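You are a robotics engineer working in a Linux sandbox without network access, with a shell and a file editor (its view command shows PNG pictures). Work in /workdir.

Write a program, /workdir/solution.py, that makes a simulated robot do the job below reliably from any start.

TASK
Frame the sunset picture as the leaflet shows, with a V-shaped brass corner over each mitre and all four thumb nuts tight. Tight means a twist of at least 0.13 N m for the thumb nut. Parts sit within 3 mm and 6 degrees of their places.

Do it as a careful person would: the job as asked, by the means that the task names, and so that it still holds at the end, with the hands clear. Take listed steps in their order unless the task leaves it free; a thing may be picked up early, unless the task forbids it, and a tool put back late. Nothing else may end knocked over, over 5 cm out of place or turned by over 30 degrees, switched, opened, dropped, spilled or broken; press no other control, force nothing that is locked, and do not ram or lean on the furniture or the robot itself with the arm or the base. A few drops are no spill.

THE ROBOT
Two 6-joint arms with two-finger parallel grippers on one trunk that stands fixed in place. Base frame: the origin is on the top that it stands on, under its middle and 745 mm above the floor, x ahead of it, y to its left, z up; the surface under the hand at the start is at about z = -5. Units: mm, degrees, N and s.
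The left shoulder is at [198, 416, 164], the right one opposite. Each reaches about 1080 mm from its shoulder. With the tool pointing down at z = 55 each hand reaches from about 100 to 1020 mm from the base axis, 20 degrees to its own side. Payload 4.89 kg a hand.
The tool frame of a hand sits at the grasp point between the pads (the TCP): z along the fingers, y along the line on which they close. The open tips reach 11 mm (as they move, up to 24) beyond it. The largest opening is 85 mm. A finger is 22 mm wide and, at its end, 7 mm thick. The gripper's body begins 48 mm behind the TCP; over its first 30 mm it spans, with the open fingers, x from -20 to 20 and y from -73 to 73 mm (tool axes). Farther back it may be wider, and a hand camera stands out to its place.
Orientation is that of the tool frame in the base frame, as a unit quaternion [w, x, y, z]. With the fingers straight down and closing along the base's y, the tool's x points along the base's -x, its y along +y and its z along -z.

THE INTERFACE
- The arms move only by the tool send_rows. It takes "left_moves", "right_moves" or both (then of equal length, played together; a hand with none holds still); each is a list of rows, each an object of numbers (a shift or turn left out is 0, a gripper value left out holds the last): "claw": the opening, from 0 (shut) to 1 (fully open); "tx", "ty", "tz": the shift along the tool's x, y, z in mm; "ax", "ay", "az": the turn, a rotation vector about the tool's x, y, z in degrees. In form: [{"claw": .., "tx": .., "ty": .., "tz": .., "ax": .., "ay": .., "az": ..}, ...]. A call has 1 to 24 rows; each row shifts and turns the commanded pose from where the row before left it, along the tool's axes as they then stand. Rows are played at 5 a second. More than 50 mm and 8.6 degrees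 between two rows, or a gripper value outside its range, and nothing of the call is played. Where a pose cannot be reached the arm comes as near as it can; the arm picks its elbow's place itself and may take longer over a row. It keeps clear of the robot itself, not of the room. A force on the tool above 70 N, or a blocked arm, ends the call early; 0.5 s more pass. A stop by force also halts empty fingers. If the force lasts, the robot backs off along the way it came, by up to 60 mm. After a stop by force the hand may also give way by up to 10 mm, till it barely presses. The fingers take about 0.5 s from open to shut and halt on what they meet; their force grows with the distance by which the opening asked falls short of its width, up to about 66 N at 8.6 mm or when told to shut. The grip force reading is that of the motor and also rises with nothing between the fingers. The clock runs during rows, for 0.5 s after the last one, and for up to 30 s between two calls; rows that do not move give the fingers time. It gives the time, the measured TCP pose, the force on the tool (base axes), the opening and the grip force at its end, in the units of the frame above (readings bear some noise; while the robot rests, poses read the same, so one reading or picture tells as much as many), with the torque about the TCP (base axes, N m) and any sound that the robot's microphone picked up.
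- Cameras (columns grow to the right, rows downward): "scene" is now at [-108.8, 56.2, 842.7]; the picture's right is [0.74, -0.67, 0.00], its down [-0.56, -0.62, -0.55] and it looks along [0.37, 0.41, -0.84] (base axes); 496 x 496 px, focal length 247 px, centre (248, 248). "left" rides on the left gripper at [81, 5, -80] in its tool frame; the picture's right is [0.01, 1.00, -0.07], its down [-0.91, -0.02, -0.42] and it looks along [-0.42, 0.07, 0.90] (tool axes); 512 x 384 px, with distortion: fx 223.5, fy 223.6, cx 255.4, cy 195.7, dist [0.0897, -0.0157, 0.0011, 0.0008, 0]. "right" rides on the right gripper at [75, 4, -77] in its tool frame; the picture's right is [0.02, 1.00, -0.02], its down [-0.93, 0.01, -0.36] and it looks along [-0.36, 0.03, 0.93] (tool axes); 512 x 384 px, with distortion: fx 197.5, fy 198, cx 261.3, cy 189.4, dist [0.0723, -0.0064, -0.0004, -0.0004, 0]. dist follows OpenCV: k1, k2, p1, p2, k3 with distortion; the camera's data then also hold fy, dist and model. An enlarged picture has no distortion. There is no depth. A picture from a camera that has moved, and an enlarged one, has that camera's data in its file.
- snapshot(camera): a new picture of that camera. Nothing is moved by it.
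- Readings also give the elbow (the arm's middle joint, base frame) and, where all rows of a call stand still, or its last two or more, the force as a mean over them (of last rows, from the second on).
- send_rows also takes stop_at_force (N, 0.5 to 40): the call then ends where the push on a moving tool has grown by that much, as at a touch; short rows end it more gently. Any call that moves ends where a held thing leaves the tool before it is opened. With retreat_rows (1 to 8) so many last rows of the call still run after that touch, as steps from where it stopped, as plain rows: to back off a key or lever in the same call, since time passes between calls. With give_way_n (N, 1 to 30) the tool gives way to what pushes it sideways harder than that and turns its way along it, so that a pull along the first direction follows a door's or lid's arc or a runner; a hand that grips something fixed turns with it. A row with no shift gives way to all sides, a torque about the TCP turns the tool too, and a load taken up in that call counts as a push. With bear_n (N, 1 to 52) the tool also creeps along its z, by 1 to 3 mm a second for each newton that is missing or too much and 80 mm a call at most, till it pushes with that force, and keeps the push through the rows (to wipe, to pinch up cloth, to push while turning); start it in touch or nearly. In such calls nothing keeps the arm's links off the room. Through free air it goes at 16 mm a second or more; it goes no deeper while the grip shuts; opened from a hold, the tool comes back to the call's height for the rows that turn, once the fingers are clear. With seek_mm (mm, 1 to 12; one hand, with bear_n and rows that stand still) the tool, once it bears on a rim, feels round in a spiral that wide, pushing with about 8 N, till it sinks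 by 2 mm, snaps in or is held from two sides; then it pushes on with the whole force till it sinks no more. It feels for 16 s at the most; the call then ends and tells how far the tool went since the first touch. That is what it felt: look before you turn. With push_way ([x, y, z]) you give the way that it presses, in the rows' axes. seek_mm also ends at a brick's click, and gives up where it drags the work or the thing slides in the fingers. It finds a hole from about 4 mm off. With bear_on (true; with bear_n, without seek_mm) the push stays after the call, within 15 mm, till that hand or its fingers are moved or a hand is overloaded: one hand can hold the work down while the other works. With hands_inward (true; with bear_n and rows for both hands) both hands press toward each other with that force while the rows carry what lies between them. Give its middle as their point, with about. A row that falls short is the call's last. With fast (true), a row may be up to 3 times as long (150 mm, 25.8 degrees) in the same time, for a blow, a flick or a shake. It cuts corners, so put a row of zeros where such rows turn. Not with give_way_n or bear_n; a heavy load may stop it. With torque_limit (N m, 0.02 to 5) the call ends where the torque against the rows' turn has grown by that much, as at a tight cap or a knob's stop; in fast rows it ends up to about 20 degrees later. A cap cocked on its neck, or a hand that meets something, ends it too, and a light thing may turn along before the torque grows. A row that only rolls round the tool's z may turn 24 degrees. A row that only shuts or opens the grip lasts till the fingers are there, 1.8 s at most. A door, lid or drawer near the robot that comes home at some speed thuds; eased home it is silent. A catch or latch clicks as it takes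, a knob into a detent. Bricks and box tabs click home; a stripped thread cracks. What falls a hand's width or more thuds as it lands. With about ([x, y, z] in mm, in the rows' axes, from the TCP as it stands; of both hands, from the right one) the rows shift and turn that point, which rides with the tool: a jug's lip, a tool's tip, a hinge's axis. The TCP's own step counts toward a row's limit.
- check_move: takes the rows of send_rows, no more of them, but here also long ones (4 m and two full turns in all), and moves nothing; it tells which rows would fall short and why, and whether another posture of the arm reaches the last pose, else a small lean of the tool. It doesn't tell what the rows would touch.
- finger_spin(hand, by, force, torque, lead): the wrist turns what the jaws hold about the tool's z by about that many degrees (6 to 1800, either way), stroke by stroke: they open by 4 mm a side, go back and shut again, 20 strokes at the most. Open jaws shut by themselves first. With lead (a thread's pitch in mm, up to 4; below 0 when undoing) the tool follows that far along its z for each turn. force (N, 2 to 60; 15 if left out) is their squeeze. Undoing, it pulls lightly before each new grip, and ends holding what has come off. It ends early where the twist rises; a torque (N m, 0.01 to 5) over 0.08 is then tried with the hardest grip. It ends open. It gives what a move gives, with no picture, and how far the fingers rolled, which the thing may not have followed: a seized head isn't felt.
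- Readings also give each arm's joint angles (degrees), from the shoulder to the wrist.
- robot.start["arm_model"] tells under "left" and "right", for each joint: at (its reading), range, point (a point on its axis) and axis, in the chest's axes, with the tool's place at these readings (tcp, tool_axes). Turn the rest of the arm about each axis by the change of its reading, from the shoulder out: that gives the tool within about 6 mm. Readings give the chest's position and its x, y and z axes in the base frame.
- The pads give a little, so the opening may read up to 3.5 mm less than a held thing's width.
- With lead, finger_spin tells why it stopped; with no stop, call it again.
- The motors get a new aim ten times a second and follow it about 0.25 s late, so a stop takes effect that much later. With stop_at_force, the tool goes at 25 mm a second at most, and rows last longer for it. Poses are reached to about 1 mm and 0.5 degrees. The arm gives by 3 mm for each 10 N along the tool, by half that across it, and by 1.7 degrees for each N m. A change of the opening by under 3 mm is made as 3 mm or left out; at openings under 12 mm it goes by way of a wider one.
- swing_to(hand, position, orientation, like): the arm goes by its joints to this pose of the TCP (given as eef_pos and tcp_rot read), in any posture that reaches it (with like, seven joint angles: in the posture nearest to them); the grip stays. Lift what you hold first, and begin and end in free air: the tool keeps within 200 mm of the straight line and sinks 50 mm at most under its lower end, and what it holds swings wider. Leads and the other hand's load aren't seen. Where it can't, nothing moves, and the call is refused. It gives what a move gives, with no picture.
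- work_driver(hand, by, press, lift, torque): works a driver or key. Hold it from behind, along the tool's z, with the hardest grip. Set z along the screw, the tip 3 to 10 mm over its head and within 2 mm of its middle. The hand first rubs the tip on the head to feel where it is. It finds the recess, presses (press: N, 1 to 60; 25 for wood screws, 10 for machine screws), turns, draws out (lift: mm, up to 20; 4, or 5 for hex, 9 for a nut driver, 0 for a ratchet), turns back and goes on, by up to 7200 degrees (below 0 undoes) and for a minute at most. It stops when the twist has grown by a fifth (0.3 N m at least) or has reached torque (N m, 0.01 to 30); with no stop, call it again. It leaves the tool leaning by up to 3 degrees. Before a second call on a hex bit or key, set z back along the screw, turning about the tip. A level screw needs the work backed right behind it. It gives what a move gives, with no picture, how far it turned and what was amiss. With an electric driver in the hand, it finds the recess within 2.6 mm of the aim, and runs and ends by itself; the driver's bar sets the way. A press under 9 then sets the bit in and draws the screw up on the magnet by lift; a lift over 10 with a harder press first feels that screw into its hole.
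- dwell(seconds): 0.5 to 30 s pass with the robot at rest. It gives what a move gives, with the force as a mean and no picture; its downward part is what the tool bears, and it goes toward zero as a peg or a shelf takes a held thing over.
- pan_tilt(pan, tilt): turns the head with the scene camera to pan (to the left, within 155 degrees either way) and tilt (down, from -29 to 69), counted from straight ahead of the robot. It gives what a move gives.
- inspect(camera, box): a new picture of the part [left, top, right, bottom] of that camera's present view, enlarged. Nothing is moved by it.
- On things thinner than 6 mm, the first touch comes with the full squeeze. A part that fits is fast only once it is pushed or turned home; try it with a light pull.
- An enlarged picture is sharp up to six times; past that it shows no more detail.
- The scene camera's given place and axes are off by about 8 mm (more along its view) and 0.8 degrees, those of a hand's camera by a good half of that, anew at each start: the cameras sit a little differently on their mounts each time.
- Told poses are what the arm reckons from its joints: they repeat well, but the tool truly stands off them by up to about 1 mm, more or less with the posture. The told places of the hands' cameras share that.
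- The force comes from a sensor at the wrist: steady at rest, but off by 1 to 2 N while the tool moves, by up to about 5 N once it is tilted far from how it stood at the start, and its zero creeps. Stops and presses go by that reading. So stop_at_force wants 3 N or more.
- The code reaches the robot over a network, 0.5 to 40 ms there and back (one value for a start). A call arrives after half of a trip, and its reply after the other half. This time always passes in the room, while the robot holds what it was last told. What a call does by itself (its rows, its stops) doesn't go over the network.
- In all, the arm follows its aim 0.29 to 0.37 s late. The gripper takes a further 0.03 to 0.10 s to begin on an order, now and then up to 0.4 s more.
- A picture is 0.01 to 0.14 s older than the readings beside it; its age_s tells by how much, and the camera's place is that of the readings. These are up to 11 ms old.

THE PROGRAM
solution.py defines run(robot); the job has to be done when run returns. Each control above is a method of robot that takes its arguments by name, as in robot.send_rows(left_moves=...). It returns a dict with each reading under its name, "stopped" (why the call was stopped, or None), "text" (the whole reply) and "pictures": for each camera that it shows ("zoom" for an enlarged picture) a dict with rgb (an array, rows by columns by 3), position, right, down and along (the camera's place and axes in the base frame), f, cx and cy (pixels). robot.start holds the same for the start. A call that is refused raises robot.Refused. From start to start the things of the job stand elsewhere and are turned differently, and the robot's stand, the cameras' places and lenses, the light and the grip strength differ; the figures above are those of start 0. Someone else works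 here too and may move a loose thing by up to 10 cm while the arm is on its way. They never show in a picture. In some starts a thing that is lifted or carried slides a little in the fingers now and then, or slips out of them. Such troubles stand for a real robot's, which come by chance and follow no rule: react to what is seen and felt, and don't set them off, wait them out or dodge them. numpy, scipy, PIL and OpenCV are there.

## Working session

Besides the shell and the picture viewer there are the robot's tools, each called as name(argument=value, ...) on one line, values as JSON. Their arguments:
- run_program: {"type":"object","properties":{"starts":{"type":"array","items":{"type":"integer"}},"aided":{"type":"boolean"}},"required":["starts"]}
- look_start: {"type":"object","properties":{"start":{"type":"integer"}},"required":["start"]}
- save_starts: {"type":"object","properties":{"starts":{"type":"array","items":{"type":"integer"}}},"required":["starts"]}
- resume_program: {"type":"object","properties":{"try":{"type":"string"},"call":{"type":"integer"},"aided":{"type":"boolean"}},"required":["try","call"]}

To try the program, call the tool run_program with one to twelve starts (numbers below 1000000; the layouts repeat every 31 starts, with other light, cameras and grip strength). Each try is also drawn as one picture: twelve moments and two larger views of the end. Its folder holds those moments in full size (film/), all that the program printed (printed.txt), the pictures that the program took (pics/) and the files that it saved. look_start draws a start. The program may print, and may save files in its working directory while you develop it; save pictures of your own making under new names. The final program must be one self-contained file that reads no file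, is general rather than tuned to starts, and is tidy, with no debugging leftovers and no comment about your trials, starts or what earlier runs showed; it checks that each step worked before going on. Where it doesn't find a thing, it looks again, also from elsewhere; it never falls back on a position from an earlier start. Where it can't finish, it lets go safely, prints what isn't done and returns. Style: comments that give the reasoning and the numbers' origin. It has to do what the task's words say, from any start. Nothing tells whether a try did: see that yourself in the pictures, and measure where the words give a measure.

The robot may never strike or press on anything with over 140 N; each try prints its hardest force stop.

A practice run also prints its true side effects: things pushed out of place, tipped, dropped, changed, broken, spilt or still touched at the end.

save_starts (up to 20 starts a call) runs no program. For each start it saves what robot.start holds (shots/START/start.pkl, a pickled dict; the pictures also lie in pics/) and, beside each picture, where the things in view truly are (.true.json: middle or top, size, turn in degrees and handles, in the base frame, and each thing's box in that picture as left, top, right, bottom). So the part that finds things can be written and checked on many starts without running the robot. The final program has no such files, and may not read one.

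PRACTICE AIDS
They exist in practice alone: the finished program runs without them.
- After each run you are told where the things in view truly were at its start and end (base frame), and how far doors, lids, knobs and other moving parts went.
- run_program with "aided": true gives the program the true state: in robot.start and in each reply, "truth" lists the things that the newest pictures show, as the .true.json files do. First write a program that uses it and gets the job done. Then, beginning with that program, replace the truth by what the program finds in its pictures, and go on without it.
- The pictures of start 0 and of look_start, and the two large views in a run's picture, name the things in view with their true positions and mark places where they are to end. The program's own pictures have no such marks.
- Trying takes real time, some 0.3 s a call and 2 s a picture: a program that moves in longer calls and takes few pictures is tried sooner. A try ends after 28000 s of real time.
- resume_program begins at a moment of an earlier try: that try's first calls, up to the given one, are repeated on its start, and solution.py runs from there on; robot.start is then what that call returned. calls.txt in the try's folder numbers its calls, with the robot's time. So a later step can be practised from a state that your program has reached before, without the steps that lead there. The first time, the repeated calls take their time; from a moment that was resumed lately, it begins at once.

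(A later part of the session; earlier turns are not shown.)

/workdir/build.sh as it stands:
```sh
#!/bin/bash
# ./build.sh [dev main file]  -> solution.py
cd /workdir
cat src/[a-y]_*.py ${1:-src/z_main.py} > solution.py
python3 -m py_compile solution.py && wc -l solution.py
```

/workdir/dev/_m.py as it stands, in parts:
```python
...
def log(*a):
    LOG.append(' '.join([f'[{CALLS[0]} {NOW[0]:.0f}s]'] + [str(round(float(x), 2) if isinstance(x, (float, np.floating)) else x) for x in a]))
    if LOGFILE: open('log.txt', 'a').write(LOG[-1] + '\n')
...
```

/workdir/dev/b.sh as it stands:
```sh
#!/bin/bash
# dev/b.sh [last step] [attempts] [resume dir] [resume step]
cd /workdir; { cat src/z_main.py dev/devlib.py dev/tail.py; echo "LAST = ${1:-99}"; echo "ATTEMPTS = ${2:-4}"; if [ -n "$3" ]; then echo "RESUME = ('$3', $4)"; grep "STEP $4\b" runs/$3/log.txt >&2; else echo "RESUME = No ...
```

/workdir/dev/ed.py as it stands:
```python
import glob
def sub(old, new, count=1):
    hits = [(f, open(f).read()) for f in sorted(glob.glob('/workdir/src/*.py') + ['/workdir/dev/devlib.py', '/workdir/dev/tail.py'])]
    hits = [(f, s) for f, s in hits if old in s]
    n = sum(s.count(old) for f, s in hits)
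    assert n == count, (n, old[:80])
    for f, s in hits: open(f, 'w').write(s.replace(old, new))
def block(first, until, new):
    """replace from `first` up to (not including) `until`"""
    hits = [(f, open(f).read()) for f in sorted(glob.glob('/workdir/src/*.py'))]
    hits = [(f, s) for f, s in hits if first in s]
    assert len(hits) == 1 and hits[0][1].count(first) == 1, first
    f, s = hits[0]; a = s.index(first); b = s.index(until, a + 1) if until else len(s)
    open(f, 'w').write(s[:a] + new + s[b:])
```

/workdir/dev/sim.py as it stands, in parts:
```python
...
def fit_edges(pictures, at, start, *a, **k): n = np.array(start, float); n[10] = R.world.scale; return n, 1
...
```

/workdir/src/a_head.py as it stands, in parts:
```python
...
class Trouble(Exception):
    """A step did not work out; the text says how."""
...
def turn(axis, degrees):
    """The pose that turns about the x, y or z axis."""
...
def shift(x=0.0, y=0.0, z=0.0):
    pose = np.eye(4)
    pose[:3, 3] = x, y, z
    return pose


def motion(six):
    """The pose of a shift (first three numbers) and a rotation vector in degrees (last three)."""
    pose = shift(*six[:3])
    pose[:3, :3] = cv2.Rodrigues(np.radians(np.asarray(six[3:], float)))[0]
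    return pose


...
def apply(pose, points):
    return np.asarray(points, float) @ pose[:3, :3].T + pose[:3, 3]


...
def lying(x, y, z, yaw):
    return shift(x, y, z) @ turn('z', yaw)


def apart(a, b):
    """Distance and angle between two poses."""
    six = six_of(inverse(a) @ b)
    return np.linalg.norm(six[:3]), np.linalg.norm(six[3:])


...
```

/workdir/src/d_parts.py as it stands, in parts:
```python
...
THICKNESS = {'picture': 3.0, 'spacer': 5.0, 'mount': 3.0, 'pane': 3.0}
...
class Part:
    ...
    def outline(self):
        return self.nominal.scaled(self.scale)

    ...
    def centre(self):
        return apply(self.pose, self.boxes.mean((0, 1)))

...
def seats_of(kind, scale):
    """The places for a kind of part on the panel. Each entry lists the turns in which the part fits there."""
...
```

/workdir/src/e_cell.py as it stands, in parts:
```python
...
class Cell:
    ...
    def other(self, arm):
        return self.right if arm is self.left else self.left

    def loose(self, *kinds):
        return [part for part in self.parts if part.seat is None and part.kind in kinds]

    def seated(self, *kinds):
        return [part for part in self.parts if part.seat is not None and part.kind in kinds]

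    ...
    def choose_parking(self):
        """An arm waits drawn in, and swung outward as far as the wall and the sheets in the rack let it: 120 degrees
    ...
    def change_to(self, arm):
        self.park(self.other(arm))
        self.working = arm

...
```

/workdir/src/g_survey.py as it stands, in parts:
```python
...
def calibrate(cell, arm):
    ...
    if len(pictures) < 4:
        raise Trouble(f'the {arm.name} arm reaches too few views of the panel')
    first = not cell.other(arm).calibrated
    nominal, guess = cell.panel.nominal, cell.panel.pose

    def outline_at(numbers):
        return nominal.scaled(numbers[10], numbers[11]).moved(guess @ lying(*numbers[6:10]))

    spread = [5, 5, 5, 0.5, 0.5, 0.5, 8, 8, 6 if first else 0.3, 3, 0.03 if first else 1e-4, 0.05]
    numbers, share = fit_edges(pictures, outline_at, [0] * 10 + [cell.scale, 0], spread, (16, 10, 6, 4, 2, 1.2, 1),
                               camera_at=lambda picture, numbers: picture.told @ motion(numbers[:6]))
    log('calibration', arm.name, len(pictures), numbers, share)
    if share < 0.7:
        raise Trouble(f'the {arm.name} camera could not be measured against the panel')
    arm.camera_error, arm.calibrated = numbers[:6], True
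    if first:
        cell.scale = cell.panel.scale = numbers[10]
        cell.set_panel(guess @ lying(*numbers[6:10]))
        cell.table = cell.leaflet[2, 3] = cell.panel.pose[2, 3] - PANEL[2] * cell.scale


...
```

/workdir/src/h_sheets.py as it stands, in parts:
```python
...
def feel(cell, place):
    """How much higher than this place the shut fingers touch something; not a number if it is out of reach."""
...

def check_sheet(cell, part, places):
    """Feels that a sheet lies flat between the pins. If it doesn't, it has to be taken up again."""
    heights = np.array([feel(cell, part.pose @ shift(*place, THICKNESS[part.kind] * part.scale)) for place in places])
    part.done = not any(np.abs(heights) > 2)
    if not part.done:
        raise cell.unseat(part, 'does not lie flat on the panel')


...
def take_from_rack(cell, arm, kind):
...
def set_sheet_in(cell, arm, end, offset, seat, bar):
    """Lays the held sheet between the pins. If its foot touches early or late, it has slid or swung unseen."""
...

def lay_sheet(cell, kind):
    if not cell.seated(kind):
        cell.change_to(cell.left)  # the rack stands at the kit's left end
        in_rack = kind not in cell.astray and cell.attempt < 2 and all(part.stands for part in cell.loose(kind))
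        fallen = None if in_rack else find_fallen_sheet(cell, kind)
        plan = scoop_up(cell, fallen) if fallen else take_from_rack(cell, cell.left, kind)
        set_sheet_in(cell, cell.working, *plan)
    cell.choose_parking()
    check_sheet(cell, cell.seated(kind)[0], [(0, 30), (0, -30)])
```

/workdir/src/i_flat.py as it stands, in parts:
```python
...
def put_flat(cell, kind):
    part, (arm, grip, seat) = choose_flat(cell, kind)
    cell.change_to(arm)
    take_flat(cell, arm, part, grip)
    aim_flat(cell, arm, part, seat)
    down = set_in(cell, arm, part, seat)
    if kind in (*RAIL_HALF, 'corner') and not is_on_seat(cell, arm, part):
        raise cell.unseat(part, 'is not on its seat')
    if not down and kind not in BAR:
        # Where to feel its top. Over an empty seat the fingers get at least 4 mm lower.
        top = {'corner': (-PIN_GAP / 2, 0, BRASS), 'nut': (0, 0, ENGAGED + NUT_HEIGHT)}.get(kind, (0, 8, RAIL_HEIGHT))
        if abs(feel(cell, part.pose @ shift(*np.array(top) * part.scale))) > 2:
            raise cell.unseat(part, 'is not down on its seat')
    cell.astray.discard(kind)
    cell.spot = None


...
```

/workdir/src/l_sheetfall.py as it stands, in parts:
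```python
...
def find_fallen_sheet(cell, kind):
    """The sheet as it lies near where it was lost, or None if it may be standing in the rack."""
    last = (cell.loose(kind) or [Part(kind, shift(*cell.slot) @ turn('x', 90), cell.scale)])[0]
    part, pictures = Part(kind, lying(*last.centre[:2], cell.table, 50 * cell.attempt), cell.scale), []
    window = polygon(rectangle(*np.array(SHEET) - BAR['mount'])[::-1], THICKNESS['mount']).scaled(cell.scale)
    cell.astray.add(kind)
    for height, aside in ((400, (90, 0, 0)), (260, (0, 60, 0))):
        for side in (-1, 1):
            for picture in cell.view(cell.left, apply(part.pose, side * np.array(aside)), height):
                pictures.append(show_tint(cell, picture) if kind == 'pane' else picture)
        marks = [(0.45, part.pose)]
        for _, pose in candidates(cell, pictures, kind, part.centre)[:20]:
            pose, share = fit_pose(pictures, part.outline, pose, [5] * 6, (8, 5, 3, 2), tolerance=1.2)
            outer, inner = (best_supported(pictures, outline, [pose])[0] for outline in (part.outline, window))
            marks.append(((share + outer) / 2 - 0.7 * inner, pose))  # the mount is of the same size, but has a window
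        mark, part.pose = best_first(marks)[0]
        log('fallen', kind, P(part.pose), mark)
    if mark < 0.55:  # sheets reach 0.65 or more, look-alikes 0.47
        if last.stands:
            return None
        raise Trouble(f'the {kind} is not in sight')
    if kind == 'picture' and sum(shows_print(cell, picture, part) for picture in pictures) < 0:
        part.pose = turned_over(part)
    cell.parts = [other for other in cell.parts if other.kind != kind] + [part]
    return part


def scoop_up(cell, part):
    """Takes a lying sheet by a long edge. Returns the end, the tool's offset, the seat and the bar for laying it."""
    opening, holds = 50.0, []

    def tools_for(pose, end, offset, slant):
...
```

```bash
cd /workdir; python - <<'EOF'
exec(open('dev/ed.py').read())
sub("""    heights = np.array([feel(cell, part.pose @ shift(*place, THICKNESS[part.kind] * part.scale)) for place in places])
    part.done = not any(np.abs(heights) > 2)
""","""    tops = [part.pose @ shift(*place, THICKNESS[part.kind] * part.scale) for place in places]
    part.done = not any(feels_wrong(cell, top) for top in tops)
""",1)
sub("def check_sheet(",'''def feels_wrong(cell, place):
    """Whether the fingers touch more than 2 mm off this height, twice: the sensor's noise can end a touch early."""
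    return all(abs(feel(cell, place)) > 2 for _ in range(2))


def check_sheet(''',1)
sub("if abs(feel(cell, part.pose @ shift(*np.array(top) * part.scale))) > 2:","if feels_wrong(cell, part.pose @ shift(*np.array(top) * part.scale)):",1)
block("def lay_sheet(",None,'''def lay_sheet(cell, kind):
    if not cell.seated(kind):
        cell.change_to(cell.left)  # the rack stands at the kit's left end
        in_rack = cell.attempt < 2 and all(part.stands for part in cell.loose(kind))
        fallen = None if in_rack else find_fallen_sheet(cell, kind)
        if not cell.seated(kind):
            plan = scoop_up(cell, fallen) if fallen else take_from_rack(cell, cell.left, kind)
            set_sheet_in(cell, cell.working, *plan)
    cell.choose_parking()
    check_sheet(cell, cell.seated(kind)[0], [(0, 30), (0, -30)])
''')
sub('''    """The sheet as it lies near where it was lost, or None if it may be standing in the rack."""
    last = (cell.loose(kind) or [Part(kind, shift(*cell.slot) @ turn('x', 90), cell.scale)])[0]
    part, pictures = Part(kind, lying(*last.centre[:2], cell.table, 50 * cell.attempt), cell.scale), []
''','''    """The sheet as it lies near where it was lost, which may be on its seat. None if it has to be sought in the rack."""
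    for last in cell.loose(kind):
        if not last.stands:
            cell.lost[kind] = last.centre
            cell.parts.remove(last)
    part, pictures = Part(kind, lying(*cell.lost.get(kind, cell.slot)[:2], cell.table, 50 * cell.attempt), cell.scale), []
''',1)
sub("""            marks.append(((share + outer) / 2 - 0.7 * inner, pose))  # the mount is of the same size, but has a window
""","""            if apply(pose, part.outline.points)[:, 2].min() > cell.table - height / 20:
                marks.append(((share + outer) / 2 - 0.7 * inner, pose))  # the mount is of the same size, but has a window
""",1)
sub("""    if mark < 0.55:  # sheets reach 0.65 or more, look-alikes 0.47
        if last.stands:
            return None
        raise Trouble(f'the {kind} is not in sight')
""","""    if mark < 0.58:  # sheets reach 0.65 or more, look-alikes about 0.5
        return None
""",1)
sub("""    cell.parts = [other for other in cell.parts if other.kind != kind] + [part]
    return part


def scoop_up""","""    cell.parts = [other for other in cell.parts if other.kind != kind] + [part]
    for seat in seats_of(kind, cell.scale)[0]:
        if np.all(np.less(apart(cell.panel.pose @ seat, part.pose), (4, 2))):
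            part.seat, part.pose = seat, cell.panel.pose @ seat
    return part


def scoop_up""",1)
sub("""    spread = [5, 5, 5, 0.5, 0.5, 0.5, 8, 8, 6 if first else 0.3, 3, 0.03 if first else 1e-4, 0.05]
    numbers, share = fit_edges(pictures, outline_at, [0] * 10 + [cell.scale, 0], spread, (16, 10, 6, 4, 2, 1.2, 1),
                               camera_at=lambda picture, numbers: picture.told @ motion(numbers[:6]))
""","""    def camera_at(picture, numbers):
        return picture.told @ motion(numbers[:6])

    spread = [5, 5, 5, 0.5, 0.5, 0.5, 8, 8, 6 if first else 0.3, 3, 0.03 if first else 1e-4, 0.05]
    numbers, share = fit_edges(pictures, outline_at, [0] * 10 + [cell.scale, 0], spread, (16, 10, 6, 4, 2, 1.2, 1), camera_at)
""",1)
sub("""    arm.camera_error, arm.calibrated = numbers[:6], True
""","""    higher = feel(cell, guess @ lying(*numbers[6:10])) if first else np.nan
    if abs(higher) < 4:  # the height is seen to within 2 mm, and felt to within 0.3
        numbers[8], spread[8] = numbers[8] + higher, 0.01
        numbers, _ = fit_edges(pictures, outline_at, numbers, spread, (3, 1.5, 1), camera_at)
        log('refit', numbers, _)
    arm.camera_error, arm.calibrated = numbers[:6], True
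""",1)
EOF
sed -n '/^class Cell/,/    def set_panel/p' src/e_cell.py; grep -h "fallen p" runs/04[45]_start*/log.txt runs/050_start*/log.txt | awk 'NR%2==0{printf "%s ", $NF}'
```

```text
class Cell:
    def __init__(self, robot):
        self.robot = robot
        self.readings = dict(robot.start)
        self.left, self.right = Arm(self, 'left'), Arm(self, 'right')
        self.working = self.left
        self.table = -5.0  # as told, until it is measured
        self.scale = 1.0
        self.parts = []
        self.panel = None
        self.slot = None  # where the picture stood in the rack
        self.leaflet = None  # the pose of the middle of its foot, x toward the wall
        self.leaflet_half = 260.0  # half its width, with room for error until it is measured
        self.carry = 230.0  # the least height of a way; it clears the upright sheets until these are found
        self.surveys = 0
        self.attempt = 0  # at the present step; a new attempt looks from another side
        self.mistaken = []  # (kind, place) of what proved not to be there
        self.astray = set()  # the kinds of which a part has fallen or is missing: it may lie anywhere and anyhow
        self.spot = None  # the clear place on the mat to which such a part was last brought

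    def call(self, name, **arguments):
        try:
            reply = getattr(self.robot, name)(**arguments)
        except self.robot.Refused as refusal:
            raise Trouble(f'{name} was refused: {refusal}') from refusal
        self.readings.update(reply)
        return reply

    @property
    def arms(self):
        """Those that can work, the one that is at work first."""
        return [arm for arm in (self.working, self.other(self.working)) if arm.calibrated]

    def handiest(self, point):
        """The arm for which a point is nearest to the middle of its reach."""
        return min(self.arms or [self.left], key=lambda arm: abs(np.linalg.norm(point - arm.chain.base) - 450))

    def other(self, arm):
        return self.right if arm is self.left else self.left

    def loose(self, *kinds):
        return [part for part in self.parts if part.seat is None and part.kind in kinds]

    def seated(self, *kinds):
        return [part for part in self.parts if part.seat is not None and part.kind in kinds]

    def free_seats(self, kind):
        taken = [part.seat[:2, 3] for part in self.seated(kind)]
        return [turns for turns in seats_of(kind, self.scale)
                if not any(np.linalg.norm(turns[0][:2, 3] - place) < 20 for place in taken)]

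    def set_panel(self, pose):
0.37 0.54 0.98 0.47 0.75 0.82 0.77 0.75 0.72 0.69 0.8 0.7 0.66 0.74 0.71 0.99 0.76 0.74 0.77 0.53 0.7 0.88 0.84 0.91 0.89 0.48 0.86 0.79 0.67 0.57 0.77 0.79 0.8 0.4 0.77 0.93 0.89 0.84 0.88 0.85 0.83 0.85 0.85 0.57 0.54 0.51 0.54 0.53 0.54 0.93 0.94 0.49 0.52 0.45 0.45 0.45 0.5 0.69 0.89 0.77 0.76 0.74 0.75 0.73 0.75 0.76 0.89 0.45 0.45 0.45 0.45 0.69 0.45 0.45 0.79 0.5 0.45 0.45 0.45 0.52 0.53 0.45 0.75 0.75 0.45 0.45 0.56 
```

```bash
cd /workdir; python - <<'EOF'
exec(open('dev/ed.py').read())
sub("""    higher = feel(cell, guess @""","""    arm.calibrated = True
    higher = feel(cell, guess @""",1)
sub("    arm.camera_error, arm.calibrated = numbers[:6], True\n","    arm.camera_error = numbers[:6]\n",1)
sub("""        self.spot = None  # the clear place""","""        self.lost = {}  # where a picture or pane that has fallen was last known to be
        self.spot = None  # the clear place""",1)
sub("to which such a part was last brought","to which a stray part was last brought",1)
EOF
dev/b.sh 99 9; python -m pyflakes solution.py 2>&1 | head -5
```

```text
2848 solution.py
python3.13: No module named pyflakes
```

run_program(starts=[409,413,418,419,420,421,422,423,424,425], aided=true)

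```text
start 409: the program ran to its end; ended at 1484 s after 914 calls; force stops 0; side effects: none; picture: runs/052_start409/film.png
truly, at the start (base frame, mm): frame back panel middle [264.0, 324.0, 20.0], turned -82.0 degrees; sunset picture middle [283.0, 695.0, 73.0], turned 3.0 degrees; black spacer middle [227.0, 564.0, 11.0], turned -88.0 degrees; cream window mount middle [399.0, 559.0, 10.0], turned -76.0 degrees; clear pane middle [281.0, 737.0, 73.0], turned 3.0 degrees; long frame rail middle [258.0, 133.0, 7.0], turned -2.0 degrees; short frame rail middle [320.0, -72.0, 7.0], turned -172.0 degrees; long frame rail middle [288.0, 25.0, 7.0], turned 11.0 degrees; short frame rail middle [119.0, -31.0, 7.0], turned 117.0 degrees; brass corner middle [231.0, -138.0, 11.0], turned -89.0 degrees; brass corner middle [318.0, -137.0, 11.0], turned -83.0 degrees; brass corner middle [401.0, -134.0, 11.0], turned -84.0 degrees; brass corner middle [484.0, -135.0, 11.0], turned 80.0 degrees; thumb nut middle [453.0, 389.0, 4.0], turned -114.0 degrees; thumb nut middle [455.0, 201.0, 4.0], turned -111.0 degrees; thumb nut middle [483.0, 35.0, 4.0], turned -179.0 degrees
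truly, at the end (base frame, mm): frame back panel middle [350.0, 286.0, 20.0], turned -109.0 degrees; sunset picture middle [350.0, 286.0, 11.0], turned -108.0 degrees; cream window mount middle [350.0, 286.0, 19.0], turned -109.0 degrees; clear pane middle [350.0, 286.0, 21.0], turned -109.0 degrees; long frame rail middle [279.0, 310.0, 20.0], turned -109.0 degrees; short frame rail middle [319.0, 192.0, 20.0], turned -19.0 degrees; long frame rail middle [422.0, 261.0, 20.0], turned 71.0 degrees; short frame rail middle [382.0, 379.0, 20.0], turned 161.0 degrees; brass corner middle [378.0, 192.0, 32.0], turned 71.0 degrees; brass corner middle [272.0, 229.0, 32.0], turned -18.0 degrees; brass corner middle [322.0, 379.0, 32.0], turned -109.0 degrees; brass corner middle [429.0, 344.0, 32.0], turned 161.0 degrees; thumb nut middle [449.0, 354.0, 40.0], turned -104.0 degrees; thumb nut middle [251.0, 218.0, 40.0], turned 151.0 degrees; thumb nut middle [388.0, 172.0, 40.0], turned -133.0 degrees; thumb nut middle [312.0, 400.0, 40.0], turned -72.0 degrees
truly, parts that move: light switch rocker turns from -7 (shut) to 7 (open) degrees: 7 at the start, 7 to 7 on the way, 7 at the end
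end step 19 sim 1484 real 2567 cpu 138

start 413: the program ran to its end; ended at 1606 s after 991 calls; force stops 0; side effects: none; picture: runs/052_start413/film.png
truly, at the start (base frame, mm): frame back panel middle [284.0, 9.0, 23.0], turned -90.0 degrees; sunset picture middle [264.0, 431.0, 76.0], turned 2.0 degrees; black spacer middle [291.0, 292.0, 14.0], turned -93.0 degrees; cream window mount middle [466.0, 284.0, 13.0], turned -93.0 degrees; long frame rail middle [305.0, -145.0, 10.0], turned 10.0 degrees; short frame rail middle [39.0, -266.0, 10.0], turned -170.0 degrees; long frame rail middle [275.0, -314.0, 10.0], turned 7.0 degrees; short frame rail middle [291.0, -227.0, 10.0], turned 4.0 degrees; brass corner middle [307.0, -408.0, 13.0], turned 92.0 degrees; brass corner middle [378.0, -438.0, 13.0], turned 92.0 degrees; brass corner middle [450.0, -475.0, 13.0], turned -109.0 degrees; thumb nut middle [433.0, 95.0, 6.0], turned 12.0 degrees; thumb nut middle [436.0, -43.0, 6.0], turned -72.0 degrees; framing leaflet middle [591.0, -41.0, 129.0], turned -87.0 degrees; corner rest middle [343.0, -431.0, 5.0], turned -112.0 degrees; folded orange t-shirt middle [266.0, -676.0, 29.0]
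truly, at the end (base frame, mm): frame back panel middle [284.0, 8.0, 23.0], turned -90.0 degrees; sunset picture middle [283.0, 8.0, 14.0], turned -90.0 degrees; cream window mount middle [283.0, 8.0, 21.0], turned -90.0 degrees; clear pane middle [284.0, 8.0, 24.0], turned 90.0 degrees; long frame rail middle [207.0, 8.0, 23.0], turned -90.0 degrees; short frame rail middle [284.0, 107.0, 23.0], turned 180.0 degrees; long frame rail middle [361.0, 7.0, 23.0], turned 90.0 degrees; short frame rail middle [283.0, -93.0, 23.0], turned 0.0 degrees; brass corner middle [341.0, -74.0, 35.0], turned 90.0 degrees; brass corner middle [341.0, 88.0, 35.0], turned 180.0 degrees; brass corner middle [226.0, -73.0, 35.0], turned -1.0 degrees; brass corner middle [227.0, 88.0, 35.0], turned -90.0 degrees; thumb nut middle [210.0, 105.0, 43.0], turned 138.0 degrees; thumb nut middle [357.0, -90.0, 43.0], turned -36.0 degrees; thumb nut middle [209.0, -90.0, 43.0], turned -14.0 degrees
truly, parts that move: door lever turns from 0 (shut) to 40 (open) degrees: -0 at the start, -0 to -0 on the way, -0 at the end
[254] Trouble with a long rail: the left arm: stopped in row 20 (left hand): the held thing left the tool; the commanded pose is now the measured one.
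[343] Trouble with a long rail: the left arm: stopped in row 5 (left hand): the held thing left the tool; the commanded pose is now the measured one.
end step 19 sim 1606 real 2490 cpu 133

start 418: the program ran to its end; ended at 1430 s after 917 calls; force stops 0; side effects: none; picture: runs/052_start418/film.png
truly, at the start (base frame, mm): frame back panel middle [317.0, 143.0, 13.0], turned -10.0 degrees; sunset picture middle [392.0, 503.0, 66.0], turned -6.0 degrees; black spacer middle [282.0, 388.0, 2.0], turned -96.0 degrees; cream window mount middle [460.0, 370.0, 3.0], turned -102.0 degrees; clear pane middle [396.0, 545.0, 66.0], turned -6.0 degrees; long frame rail middle [553.0, -280.0, 0.0], turned 7.0 degrees; short frame rail middle [225.0, -162.0, 0.0], turned -4.0 degrees; long frame rail middle [330.0, -205.0, 0.0], turned -171.0 degrees; short frame rail middle [202.0, -6.0, 0.0], turned 6.0 degrees; brass corner middle [282.0, -330.0, 3.0], turned -96.0 degrees; brass corner middle [364.0, -345.0, 3.0], turned -118.0 degrees; brass corner middle [451.0, -358.0, 3.0], turned -93.0 degrees; brass corner middle [533.0, -363.0, 3.0], turned 108.0 degrees; thumb nut middle [469.0, 215.0, -4.0], turned -119.0 degrees; thumb nut middle [474.0, 25.0, -4.0], turned -13.0 degrees; thumb nut middle [386.0, -55.0, -4.0], turned -34.0 degrees
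truly, at the end (base frame, mm): frame back panel middle [318.0, 145.0, 13.0], turned -10.0 degrees; sunset picture middle [319.0, 145.0, 4.0], turned 169.0 degrees; cream window mount middle [319.0, 145.0, 12.0], turned -10.0 degrees; clear pane middle [318.0, 145.0, 14.0], turned -10.0 degrees; long frame rail middle [305.0, 70.0, 13.0], turned -10.0 degrees; short frame rail middle [220.0, 163.0, 13.0], turned -100.0 degrees; long frame rail middle [332.0, 220.0, 13.0], turned 170.0 degrees; short frame rail middle [416.0, 127.0, 13.0], turned 80.0 degrees; brass corner middle [407.0, 186.0, 25.0], turned 169.0 degrees; brass corner middle [387.0, 75.0, 25.0], turned 80.0 degrees; brass corner middle [229.0, 103.0, 25.0], turned -10.0 degrees; brass corner middle [250.0, 215.0, 25.0], turned -100.0 degrees; thumb nut middle [211.0, 90.0, 33.0], turned 116.0 degrees; thumb nut middle [400.0, 56.0, 33.0], turned -103.0 degrees; thumb nut middle [236.0, 234.0, 33.0], turned 155.0 degrees; thumb nut middle [426.0, 200.0, 33.0], turned -8.0 degrees
[207] Trouble with the pane: the left arm: stopped in row 5 (left hand): the held thing left the tool; the commanded pose is now the measured one.
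[593] Trouble with a thumb nut: the nut has moved.
[731] Trouble with a thumb nut: the nut has shifted in the fingers.
end step 19 sim 1430 real 2400 cpu 85

start 419: the program ran to its end; ended at 1341 s after 897 calls; force stops 0; side effects: none; picture: runs/052_start419/film.png
truly, at the start (base frame, mm): frame back panel middle [355.0, 6.0, 21.0], turned -92.0 degrees; sunset picture middle [382.0, 426.0, 75.0], turned -6.0 degrees; black spacer middle [421.0, 250.0, 12.0], turned -88.0 degrees; cream window mount middle [583.0, 288.0, 11.0], turned -87.0 degrees; clear pane middle [387.0, 467.0, 75.0], turned -6.0 degrees; long frame rail middle [330.0, -149.0, 9.0], turned 4.0 degrees; short frame rail middle [356.0, -304.0, 9.0], turned -7.0 degrees; long frame rail middle [201.0, -214.0, 9.0], turned -13.0 degrees; short frame rail middle [227.0, -357.0, 9.0], turned -13.0 degrees; brass corner middle [301.0, -438.0, 12.0], turned 80.0 degrees; brass corner middle [370.0, -436.0, 12.0], turned -85.0 degrees; brass corner middle [449.0, -436.0, 12.0], turned -71.0 degrees; thumb nut middle [487.0, -29.0, 5.0], turned -138.0 degrees; light switch rocker middle [770.0, 242.0, 451.0], turned to 7.0 degrees (shut -7.0, open 7.0); corner rest middle [339.0, -439.0, 4.0], turned -87.0 degrees; framing leaflet middle [634.0, -112.0, 135.0], turned -97.0 degrees
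truly, at the end (base frame, mm): frame back panel middle [363.0, 6.0, 21.0], turned -94.0 degrees; sunset picture middle [363.0, 5.0, 13.0], turned 85.0 degrees; cream window mount middle [364.0, 6.0, 20.0], turned -94.0 degrees; clear pane middle [364.0, 5.0, 23.0], turned 86.0 degrees; long frame rail middle [287.0, 12.0, 21.0], turned -95.0 degrees; short frame rail middle [355.0, -94.0, 21.0], turned -5.0 degrees; long frame rail middle [440.0, -1.0, 21.0], turned 86.0 degrees; short frame rail middle [371.0, 105.0, 21.0], turned 175.0 degrees; brass corner middle [313.0, 90.0, 34.0], turned -95.0 degrees; brass corner middle [413.0, -78.0, 34.0], turned 86.0 degrees; brass corner middle [301.0, -71.0, 34.0], turned -4.0 degrees; brass corner middle [426.0, 81.0, 34.0], turned 175.0 degrees; thumb nut middle [298.0, 108.0, 42.0], turned 75.0 degrees; thumb nut middle [429.0, -96.0, 42.0], turned 1.0 degrees; thumb nut middle [283.0, -85.0, 42.0], turned -169.0 degrees; thumb nut middle [444.0, 96.0, 42.0], turned -107.0 degrees
truly, parts that move: light switch rocker turns from -7 (shut) to 7 (open) degrees: 7 at the start, 7 to 7 on the way, 7 at the end
[409] Trouble with a brass corner: the corner is not where it seemed to be.
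end step 19 sim 1341 real 2283 cpu 86

start 420: the program ran to its end; ended at 711 s after 265 calls; force stops 1, the hardest at 73 N; side effects: none; picture: runs/052_start420/film.png
truly, at the start (base frame, mm): frame back panel middle [313.0, 172.0, 16.0], turned 177.0 degrees; sunset picture middle [291.0, 562.0, 70.0], turned -180.0 degrees; black spacer middle [225.0, 409.0, 5.0], turned -82.0 degrees; cream window mount middle [403.0, 405.0, 7.0], turned -88.0 degrees; clear pane middle [291.0, 605.0, 70.0], turned -180.0 degrees; long frame rail middle [237.0, -35.0, 4.0], turned 7.0 degrees; short frame rail middle [174.0, -164.0, 4.0], turned 13.0 degrees; long frame rail middle [310.0, -91.0, 4.0], turned 11.0 degrees; short frame rail middle [289.0, -202.0, 4.0], turned 5.0 degrees; brass corner middle [126.0, -273.0, 7.0], turned -76.0 degrees; brass corner middle [204.0, -270.0, 7.0], turned -90.0 degrees; brass corner middle [286.0, -267.0, 7.0], turned -81.0 degrees; brass corner middle [362.0, -267.0, 7.0], turned -81.0 degrees; thumb nut middle [370.0, -15.0, 0.0], turned 164.0 degrees; thumb nut middle [448.0, 51.0, 0.0], turned 3.0 degrees; thumb nut middle [431.0, 12.0, 0.0], turned 79.0 degrees
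truly, at the end (base frame, mm): frame back panel middle [223.0, 217.0, 16.0], turned 171.0 degrees; black spacer middle [233.0, 412.0, 3.0], turned -88.0 degrees; cream window mount middle [335.0, 558.0, 87.0], turned 143.0 degrees; long frame rail middle [237.0, -35.0, 4.0], turned 7.0 degrees; short frame rail middle [174.0, -164.0, 4.0], turned 13.0 degrees; long frame rail middle [310.0, -91.0, 4.0], turned 11.0 degrees; short frame rail middle [289.0, -202.0, 4.0], turned 5.0 degrees; brass corner middle [126.0, -273.0, 7.0], turned -76.0 degrees; brass corner middle [204.0, -270.0, 7.0], turned -90.0 degrees; brass corner middle [286.0, -267.0, 7.0], turned -81.0 degrees; brass corner middle [362.0, -267.0, 7.0], turned -81.0 degrees; thumb nut middle [436.0, -165.0, 0.0], turned 36.0 degrees; mount rest middle [397.0, 499.0, 0.0], turned -30.0 degrees; corner rest middle [248.0, -270.0, -1.0], turned -89.0 degrees
[63] Trouble with measuring the right camera: the right arm: stopped in row 20 (right hand): the force on the tool passed its limit at 73 N (the readings a
[79] Trouble with measuring the right camera: the right hand has met something.
[127] Trouble with the picture: the picture is not where it seemed to be.
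[157] Trouble with the picture: the picture is not where it seemed to be.
[171] Trouble with the picture: the left arm finds no clear way to [-105.  706.  430.].
[184] Trouble with the picture: the left arm finds no clear way to [-105.  706.  430.].
[198] Trouble with the picture: the left arm finds no clear way to [-105.  706.  430.].
[211] Trouble with the picture: the left arm finds no clear way to [-105.  706.  430.].
[224] Trouble with the picture: the left arm finds no clear way to [-105.  706.  430.].
[239] Trouble with the picture: the left arm finds no clear way to [-105.  706.  430.].
[252] Trouble with the picture: the left arm finds no clear way to [-105.  706.  430.].
[253] NOT DONE from step 2
[256] Trouble with taking the hands clear: the left arm finds no clear way to [-105.  706.  430.].
[257] Trouble with taking the hands clear: the left arm finds no clear way to [-105.  706.  430.].
[258] Trouble with taking the hands clear: the left arm finds no clear way to [-105.  706.  430.].
[259] Trouble with taking the hands clear: the left arm finds no clear way to [-105.  706.  430.].
[260] Trouble with taking the hands clear: the left arm finds no clear way to [-105.  706.  430.].
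[261] Trouble with taking the hands clear: the left arm finds no clear way to [-105.  706.  430.].
[262] Trouble with taking the hands clear: the left arm finds no clear way to [-105.  706.  430.].
[263] Trouble with taking the hands clear: the left arm finds no clear way to [-105.  706.  430.].
[264] Trouble with taking the hands clear: the left arm finds no clear way to [-105.  706.  430.].
end step 2 sim 711 real 998 cpu 284

start 421: the program ran to its end; ended at 1240 s after 804 calls; force stops 0; side effects: none; picture: runs/052_start421/film.png
truly, at the start (base frame, mm): frame back panel middle [309.0, 67.0, 25.0], turned -90.0 degrees; black spacer middle [298.0, 340.0, 15.0], turned -89.0 degrees; cream window mount middle [488.0, 318.0, 14.0], turned -95.0 degrees; long frame rail middle [346.0, -119.0, 11.0], turned 3.0 degrees; short frame rail middle [323.0, -184.0, 11.0], turned 178.0 degrees; long frame rail middle [310.0, -232.0, 11.0], turned 179.0 degrees; short frame rail middle [320.0, -304.0, 11.0], turned 1.0 degrees; brass corner middle [219.0, -383.0, 13.0], turned -85.0 degrees; brass corner middle [301.0, -381.0, 13.0], turned 101.0 degrees; brass corner middle [379.0, -382.0, 13.0], turned 124.0 degrees; brass corner middle [465.0, -394.0, 13.0], turned -93.0 degrees; thumb nut middle [458.0, 83.0, 7.0], turned 132.0 degrees; thumb nut middle [490.0, 161.0, 7.0], turned -12.0 degrees; thumb nut middle [499.0, 24.0, 7.0], turned 150.0 degrees; framing leaflet middle [624.0, -111.0, 135.0], turned -95.0 degrees; corner rest middle [343.0, -389.0, 5.0], turned -92.0 degrees
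truly, at the end (base frame, mm): frame back panel middle [307.0, 65.0, 25.0], turned -90.0 degrees; sunset picture middle [307.0, 65.0, 15.0], turned -90.0 degrees; cream window mount middle [308.0, 65.0, 24.0], turned -90.0 degrees; clear pane middle [307.0, 65.0, 27.0], turned -90.0 degrees; long frame rail middle [395.0, 64.0, 26.0], turned 90.0 degrees; short frame rail middle [307.0, -49.0, 26.0], turned -1.0 degrees; long frame rail middle [220.0, 66.0, 26.0], turned -90.0 degrees; short frame rail middle [308.0, 179.0, 26.0], turned 180.0 degrees; brass corner middle [242.0, -27.0, 39.0], turned -1.0 degrees; brass corner middle [242.0, 157.0, 39.0], turned -91.0 degrees; brass corner middle [373.0, 157.0, 39.0], turned 180.0 degrees; brass corner middle [373.0, -27.0, 39.0], turned 89.0 degrees; thumb nut middle [391.0, -47.0, 49.0], turned 151.0 degrees; thumb nut middle [223.0, -46.0, 49.0], turned 0.0 degrees; thumb nut middle [224.0, 176.0, 49.0], turned -144.0 degrees; thumb nut middle [392.0, 175.0, 49.0], turned 176.0 degrees
end step 19 sim 1240 real 2047 cpu 82

start 422: the program ran to its end; ended at 1394 s after 917 calls; force stops 0; side effects: none; picture: runs/052_start422/film.png
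truly, at the start (base frame, mm): frame back panel middle [300.0, 128.0, 19.0], turned -75.0 degrees; sunset picture middle [262.0, 581.0, 78.0], turned 7.0 degrees; black spacer middle [240.0, 402.0, 3.0], turned -83.0 degrees; cream window mount middle [410.0, 401.0, 7.0], turned -82.0 degrees; long frame rail middle [347.0, -43.0, 6.0], turned 19.0 degrees; short frame rail middle [328.0, -118.0, 6.0], turned -161.0 degrees; long frame rail middle [347.0, -174.0, 6.0], turned -169.0 degrees; short frame rail middle [119.0, -8.0, 6.0], turned 94.0 degrees; brass corner middle [247.0, -317.0, 8.0], turned -82.0 degrees; brass corner middle [333.0, -303.0, 8.0], turned 111.0 degrees; brass corner middle [417.0, -285.0, 8.0], turned 134.0 degrees; brass corner middle [494.0, -277.0, 8.0], turned 118.0 degrees; thumb nut middle [437.0, 107.0, 1.0], turned 44.0 degrees; thumb nut middle [557.0, -230.0, 1.0], turned -61.0 degrees; thumb nut middle [480.0, 96.0, 1.0], turned 76.0 degrees; framing leaflet middle [633.0, 84.0, 126.0], turned -85.0 degrees
truly, at the end (base frame, mm): frame back panel middle [300.0, 128.0, 19.0], turned -76.0 degrees; sunset picture middle [300.0, 128.0, 10.0], turned -76.0 degrees; cream window mount middle [300.0, 128.0, 18.0], turned -76.0 degrees; clear pane middle [300.0, 128.0, 21.0], turned -76.0 degrees; long frame rail middle [219.0, 107.0, 20.0], turned -76.0 degrees; short frame rail middle [327.0, 22.0, 20.0], turned 14.0 degrees; long frame rail middle [381.0, 148.0, 20.0], turned 104.0 degrees; short frame rail middle [273.0, 234.0, 20.0], turned -165.0 degrees; brass corner middle [261.0, 27.0, 33.0], turned 14.0 degrees; brass corner middle [218.0, 198.0, 33.0], turned -76.0 degrees; brass corner middle [382.0, 57.0, 33.0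], turned 103.0 degrees; brass corner middle [339.0, 229.0, 33.0], turned -165.0 degrees; thumb nut middle [249.0, 5.0, 42.0], turned -15.0 degrees; thumb nut middle [404.0, 45.0, 42.0], turned 118.0 degrees; thumb nut middle [352.0, 251.0, 42.0], turned -53.0 degrees
truly, parts that move: light switch rocker turns from -7 (shut) to 7 (open) degrees: 7 at the start, 7 to 7 on the way, 7 at the end
[180] Trouble with the window mount: the left arm: stopped in row 8 (left hand): the held thing left the tool; the commanded pose is now the measured one.
[436] Trouble with a brass corner: the left arm: stopped in row 11 (left hand): the held thing left the tool; the commanded pose is now the measured one.
end step 19 sim 1394 real 2509 cpu 103

start 423: the program ran to its end; ended at 1520 s after 977 calls; force stops 0; side effects: none; picture: runs/052_start423/film.png
truly, at the start (base frame, mm): frame back panel middle [332.0, 183.0, 19.0], turned 168.0 degrees; sunset picture middle [385.0, 623.0, 75.0], turned -4.0 degrees; black spacer middle [257.0, 471.0, 9.0], turned -101.0 degrees; cream window mount middle [416.0, 440.0, 8.0], turned -101.0 degrees; clear pane middle [382.0, 579.0, 75.0], turned -4.0 degrees; long frame rail middle [228.0, 33.0, 6.0], turned -30.0 degrees; short frame rail middle [309.0, -68.0, 6.0], turned -9.0 degrees; long frame rail middle [298.0, -172.0, 6.0], turned -4.0 degrees; short frame rail middle [265.0, -119.0, 6.0], turned 3.0 degrees; brass corner middle [131.0, -216.0, 9.0], turned 81.0 degrees; brass corner middle [213.0, -217.0, 9.0], turned 72.0 degrees; brass corner middle [292.0, -229.0, 9.0], turned 88.0 degrees; brass corner middle [378.0, -235.0, 9.0], turned 102.0 degrees; thumb nut middle [498.0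, 246.0, 1.0], turned -34.0 degrees; thumb nut middle [427.0, 14.0, 1.0], turned 91.0 degrees; thumb nut middle [515.0, 107.0, 1.0], turned 96.0 degrees
truly, at the end (base frame, mm): frame back panel middle [332.0, 183.0, 19.0], turned 168.0 degrees; sunset picture middle [332.0, 183.0, 10.0], turned 167.0 degrees; cream window mount middle [332.0, 183.0, 17.0], turned 167.0 degrees; clear pane middle [332.0, 183.0, 20.0], turned -12.0 degrees; long frame rail middle [315.0, 104.0, 19.0], turned -12.0 degrees; short frame rail middle [435.0, 160.0, 19.0], turned 77.0 degrees; long frame rail middle [350.0, 262.0, 19.0], turned 167.0 degrees; short frame rail middle [229.0, 205.0, 19.0], turned -102.0 degrees; brass corner middle [261.0, 260.0, 32.0], turned -102.0 degrees; brass corner middle [402.0, 105.0, 32.0], turned 78.0 degrees; brass corner middle [236.0, 143.0, 32.0], turned -13.0 degrees; brass corner middle [428.0, 224.0, 32.0], turned 168.0 degrees; thumb nut middle [215.0, 129.0, 40.0], turned 155.0 degrees; thumb nut middle [249.0, 281.0, 40.0], turned -52.0 degrees; thumb nut middle [449.0, 237.0, 40.0], turned -17.0 degrees; thumb nut middle [415.0, 85.0, 40.0], turned 137.0 degrees
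[234] Trouble with a long rail: the long rail has moved.
[344] Trouble with a short rail: the left arm: stopped in row 10 (left hand): the held thing left the tool; the commanded pose is now the measured one.
end step 19 sim 1520 real 2538 cpu 112

start 424: the program ran to its end; ended at 1455 s after 882 calls; force stops 0; side effects: none; picture: runs/052_start424/film.png
truly, at the start (base frame, mm): frame back panel middle [347.0, 299.0, 22.0], turned -86.0 degrees; sunset picture middle [326.0, 764.0, 80.0], turned 1.0 degrees; black spacer middle [307.0, 554.0, 10.0], turned -87.0 degrees; cream window mount middle [489.0, 581.0, 9.0], turned -82.0 degrees; clear pane middle [327.0, 719.0, 80.0], turned 1.0 degrees; long frame rail middle [249.0, 1.0, 9.0], turned 8.0 degrees; short frame rail middle [341.0, 127.0, 9.0], turned -174.0 degrees; long frame rail middle [157.0, -168.0, 9.0], turned 67.0 degrees; short frame rail middle [353.0, 67.0, 9.0], turned -6.0 degrees; brass corner middle [346.0, -88.0, 11.0], turned 78.0 degrees; brass corner middle [438.0, -89.0, 11.0], turned -89.0 degrees; brass corner middle [515.0, -87.0, 11.0], turned -108.0 degrees; brass corner middle [603.0, -79.0, 11.0], turned -81.0 degrees; thumb nut middle [484.0, 261.0, 4.0], turned -168.0 degrees; thumb nut middle [132.0, 335.0, 4.0], turned -14.0 degrees; thumb nut middle [497.0, 371.0, 4.0], turned -100.0 degrees
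truly, at the end (base frame, mm): frame back panel middle [364.0, 317.0, 22.0], turned -100.0 degrees; sunset picture middle [364.0, 318.0, 13.0], turned -101.0 degrees; cream window mount middle [364.0, 317.0, 21.0], turned 80.0 degrees; clear pane middle [364.0, 318.0, 24.0], turned -100.0 degrees; long frame rail middle [283.0, 332.0, 22.0], turned -100.0 degrees; short frame rail middle [344.0, 211.0, 22.0], turned -10.0 degrees; long frame rail middle [445.0, 303.0, 22.0], turned 79.0 degrees; short frame rail middle [384.0, 424.0, 22.0], turned 170.0 degrees; brass corner middle [441.0, 392.0, 35.0], turned 170.0 degrees; brass corner middle [409.0, 220.0, 35.0], turned 79.0 degrees; brass corner middle [319.0, 415.0, 35.0], turned -100.0 degrees; brass corner middle [288.0, 243.0, 35.0], turned -10.0 degrees; thumb nut middle [461.0, 406.0, 44.0], turned 78.0 degrees; thumb nut middle [305.0, 435.0, 44.0], turned 131.0 degrees; thumb nut middle [423.0, 199.0, 44.0], turned 134.0 degrees; thumb nut middle [267.0, 228.0, 44.0], turned 180.0 degrees
truly, parts that move: light switch rocker turns from -7 (shut) to 7 (open) degrees: 7 at the start, 7 to 7 on the way, 7 at the end
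[771] Trouble with a thumb nut: the nut is not where it seemed to be.
end step 19 sim 1455 real 2370 cpu 106

start 425: the program ran to its end; ended at 1386 s after 787 calls; force stops 0; side effects: none; picture: runs/052_start425/film.png
truly, at the start (base frame, mm): frame back panel middle [280.0, 15.0, 16.0], turned -179.0 degrees; sunset picture middle [257.0, 512.0, 75.0], turned 6.0 degrees; black spacer middle [422.0, 334.0, 0.0], turned -89.0 degrees; cream window mount middle [222.0, 320.0, 5.0], turned -86.0 degrees; long frame rail middle [327.0, -125.0, 2.0], turned 4.0 degrees; short frame rail middle [46.0, -231.0, 2.0], turned 112.0 degrees; long frame rail middle [350.0, -180.0, 2.0], turned -1.0 degrees; short frame rail middle [338.0, -293.0, 2.0], turned 3.0 degrees; brass corner middle [370.0, -393.0, 5.0], turned 106.0 degrees; brass corner middle [451.0, -370.0, 5.0], turned 110.0 degrees; brass corner middle [531.0, -339.0, 5.0], turned 95.0 degrees; brass corner middle [606.0, -320.0, 5.0], turned -70.0 degrees; thumb nut middle [431.0, -55.0, -2.0], turned 30.0 degrees; thumb nut middle [480.0, -136.0, -2.0], turned -96.0 degrees; thumb nut middle [468.0, -306.0, -2.0], turned 7.0 degrees; framing leaflet middle [630.0, -57.0, 122.0], turned -87.0 degrees
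truly, at the end (base frame, mm): frame back panel middle [281.0, 17.0, 16.0], turned -179.0 degrees; sunset picture middle [281.0, 17.0, 6.0], turned -180.0 degrees; cream window mount middle [281.0, 17.0, 15.0], turned 1.0 degrees; clear pane middle [281.0, 16.0, 18.0], turned 1.0 degrees; long frame rail middle [280.0, 102.0, 16.0], turned -179.0 degrees; short frame rail middle [171.0, 15.0, 16.0], turned -89.0 degrees; long frame rail middle [282.0, -68.0, 16.0], turned 1.0 degrees; short frame rail middle [391.0, 19.0, 16.0], turned 91.0 degrees; brass corner middle [369.0, 81.0, 30.0], turned -179.0 degrees; brass corner middle [193.0, -47.0, 30.0], turned 1.0 degrees; brass corner middle [191.0, 79.0, 30.0], turned -89.0 degrees; brass corner middle [606.0, -321.0, 5.0], turned -70.0 degrees; thumb nut middle [387.0, 199.0, -2.0], turned -132.0 degrees; thumb nut middle [468.0, -306.0, -2.0], turned 7.0 degrees
truly, parts that move: light switch rocker turns from -7 (shut) to 7 (open) degrees: 7 at the start, 7 to 7 on the way, 7 at the end
[134] Trouble with the spacer: the spacer has moved.
[481] Trouble with a brass corner: the corner is not where it seemed to be.
[518] Trouble with a brass corner: the corner is not where it seemed to be.
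[558] Trouble with a brass corner: the corner is not where it seemed to be.
[593] Trouble with a brass corner: the corner is not where it seemed to be.
[640] Trouble with a brass corner: the corner is not where it seemed to be.
[672] Trouble with a brass corner: the corner is not where it seemed to be.
[705] Trouble with a brass corner: the corner is not where it seemed to be.
[747] Trouble with a brass corner: the corner is not where it seemed to be.
[780] Trouble with a brass corner: the corner is not where it seemed to be.
[781] NOT DONE from step 15
end step 15 sim 1386 real 1589 cpu 158
```

```bash
cd /workdir && wc -l src/*.py && ls runs | tail -15 && cat dev/lg.sh && cat dev/b.sh
```

```text
   107 src/a_head.py
   258 src/b_arm.py
   213 src/c_camera.py
   132 src/d_parts.py
   318 src/e_cell.py
   314 src/f_find.py
   173 src/g_survey.py
   367 src/h_sheets.py
   369 src/i_flat.py
   145 src/j_nuts.py
   237 src/k_fallen.py
    77 src/l_sheetfall.py
    38 src/z_main.py
  2748 total
051_start412
051_start413
051_start414
051_start416
051_start417
052_start409
052_start413
052_start418
052_start419
052_start420
052_start421
052_start422
052_start423
052_start424
052_start425
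#!/bin/bash
# dev/lg.sh run lo hi: log lines
awk -F'[[ ]' -v a=$2 -v b=$3 '$2>=a && $2<=b' /workdir/runs/$1/log.txt | grep -v "${4:-seen\|TEXT}" | cut -c1-120
#!/bin/bash
# dev/b.sh [last step] [attempts] [resume dir] [resume step]
cd /workdir; { cat src/z_main.py dev/devlib.py dev/tail.py; echo "LAST = ${1:-99}"; echo "ATTEMPTS = ${2:-4}"; if [ -n "$3" ]; then echo "RESUME = ('$3', $4)"; grep "STEP $4\b" runs/$3/log.txt >&2; else echo "RESUME = None"; fi; } > dev/_m.py; ./build.sh dev/_m.py
```

```bash
cd /workdir && dev/lg.sh 052_start420 0 135 | cut -c1-220 | head -120
```

```text
[0 0s] STEP 0 finding the kit
[9 10s] leaflet 0.54 [500.7  20.   -5.    2.    0. ]
[29 43s] leaflet [514.   22.7  -5.    3.1   0. ] 220.01 0.87
[56 81s] calibration left 9 [ 1.88  5.58 13.67 -0.02  0.24  0.08  1.19 -2.07 -1.76 -0.16  0.94 -0.02] 0.94
[58 90s] touch -0.58 0
[59 91s] refit [ 1.92  5.45 14.32 -0.01  0.25 -0.03  1.2  -2.05 -2.34 -0.05  0.94 -0.04] 0.95
[59 91s] Done: finding the kit.
[59 91s] STEP 1 measuring the right camera
[63 135s] Trouble with measuring the right camera: the right arm: stopped in row 20 (right hand): the force on the tool 
[70 152s] panel [ 0.34  0.19 -0.03] 0.99
[79 177s] Trouble with measuring the right camera: the right hand has met something.
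[87 199s] panel [ 92.61 -40.63  -6.23] 0.72
[117 267s] calibration right 8 [ 0.56  3.61 -3.68 -0.39  0.23 -0.22 -0.92 -1.63 -0.16 -0.17  0.94 -0.  ] 0.95
[117 267s] Done: measuring the right camera.
[117 267s] STEP 2 the picture
[127 287s] Trouble with the picture: the picture is not where it seemed to be.
```

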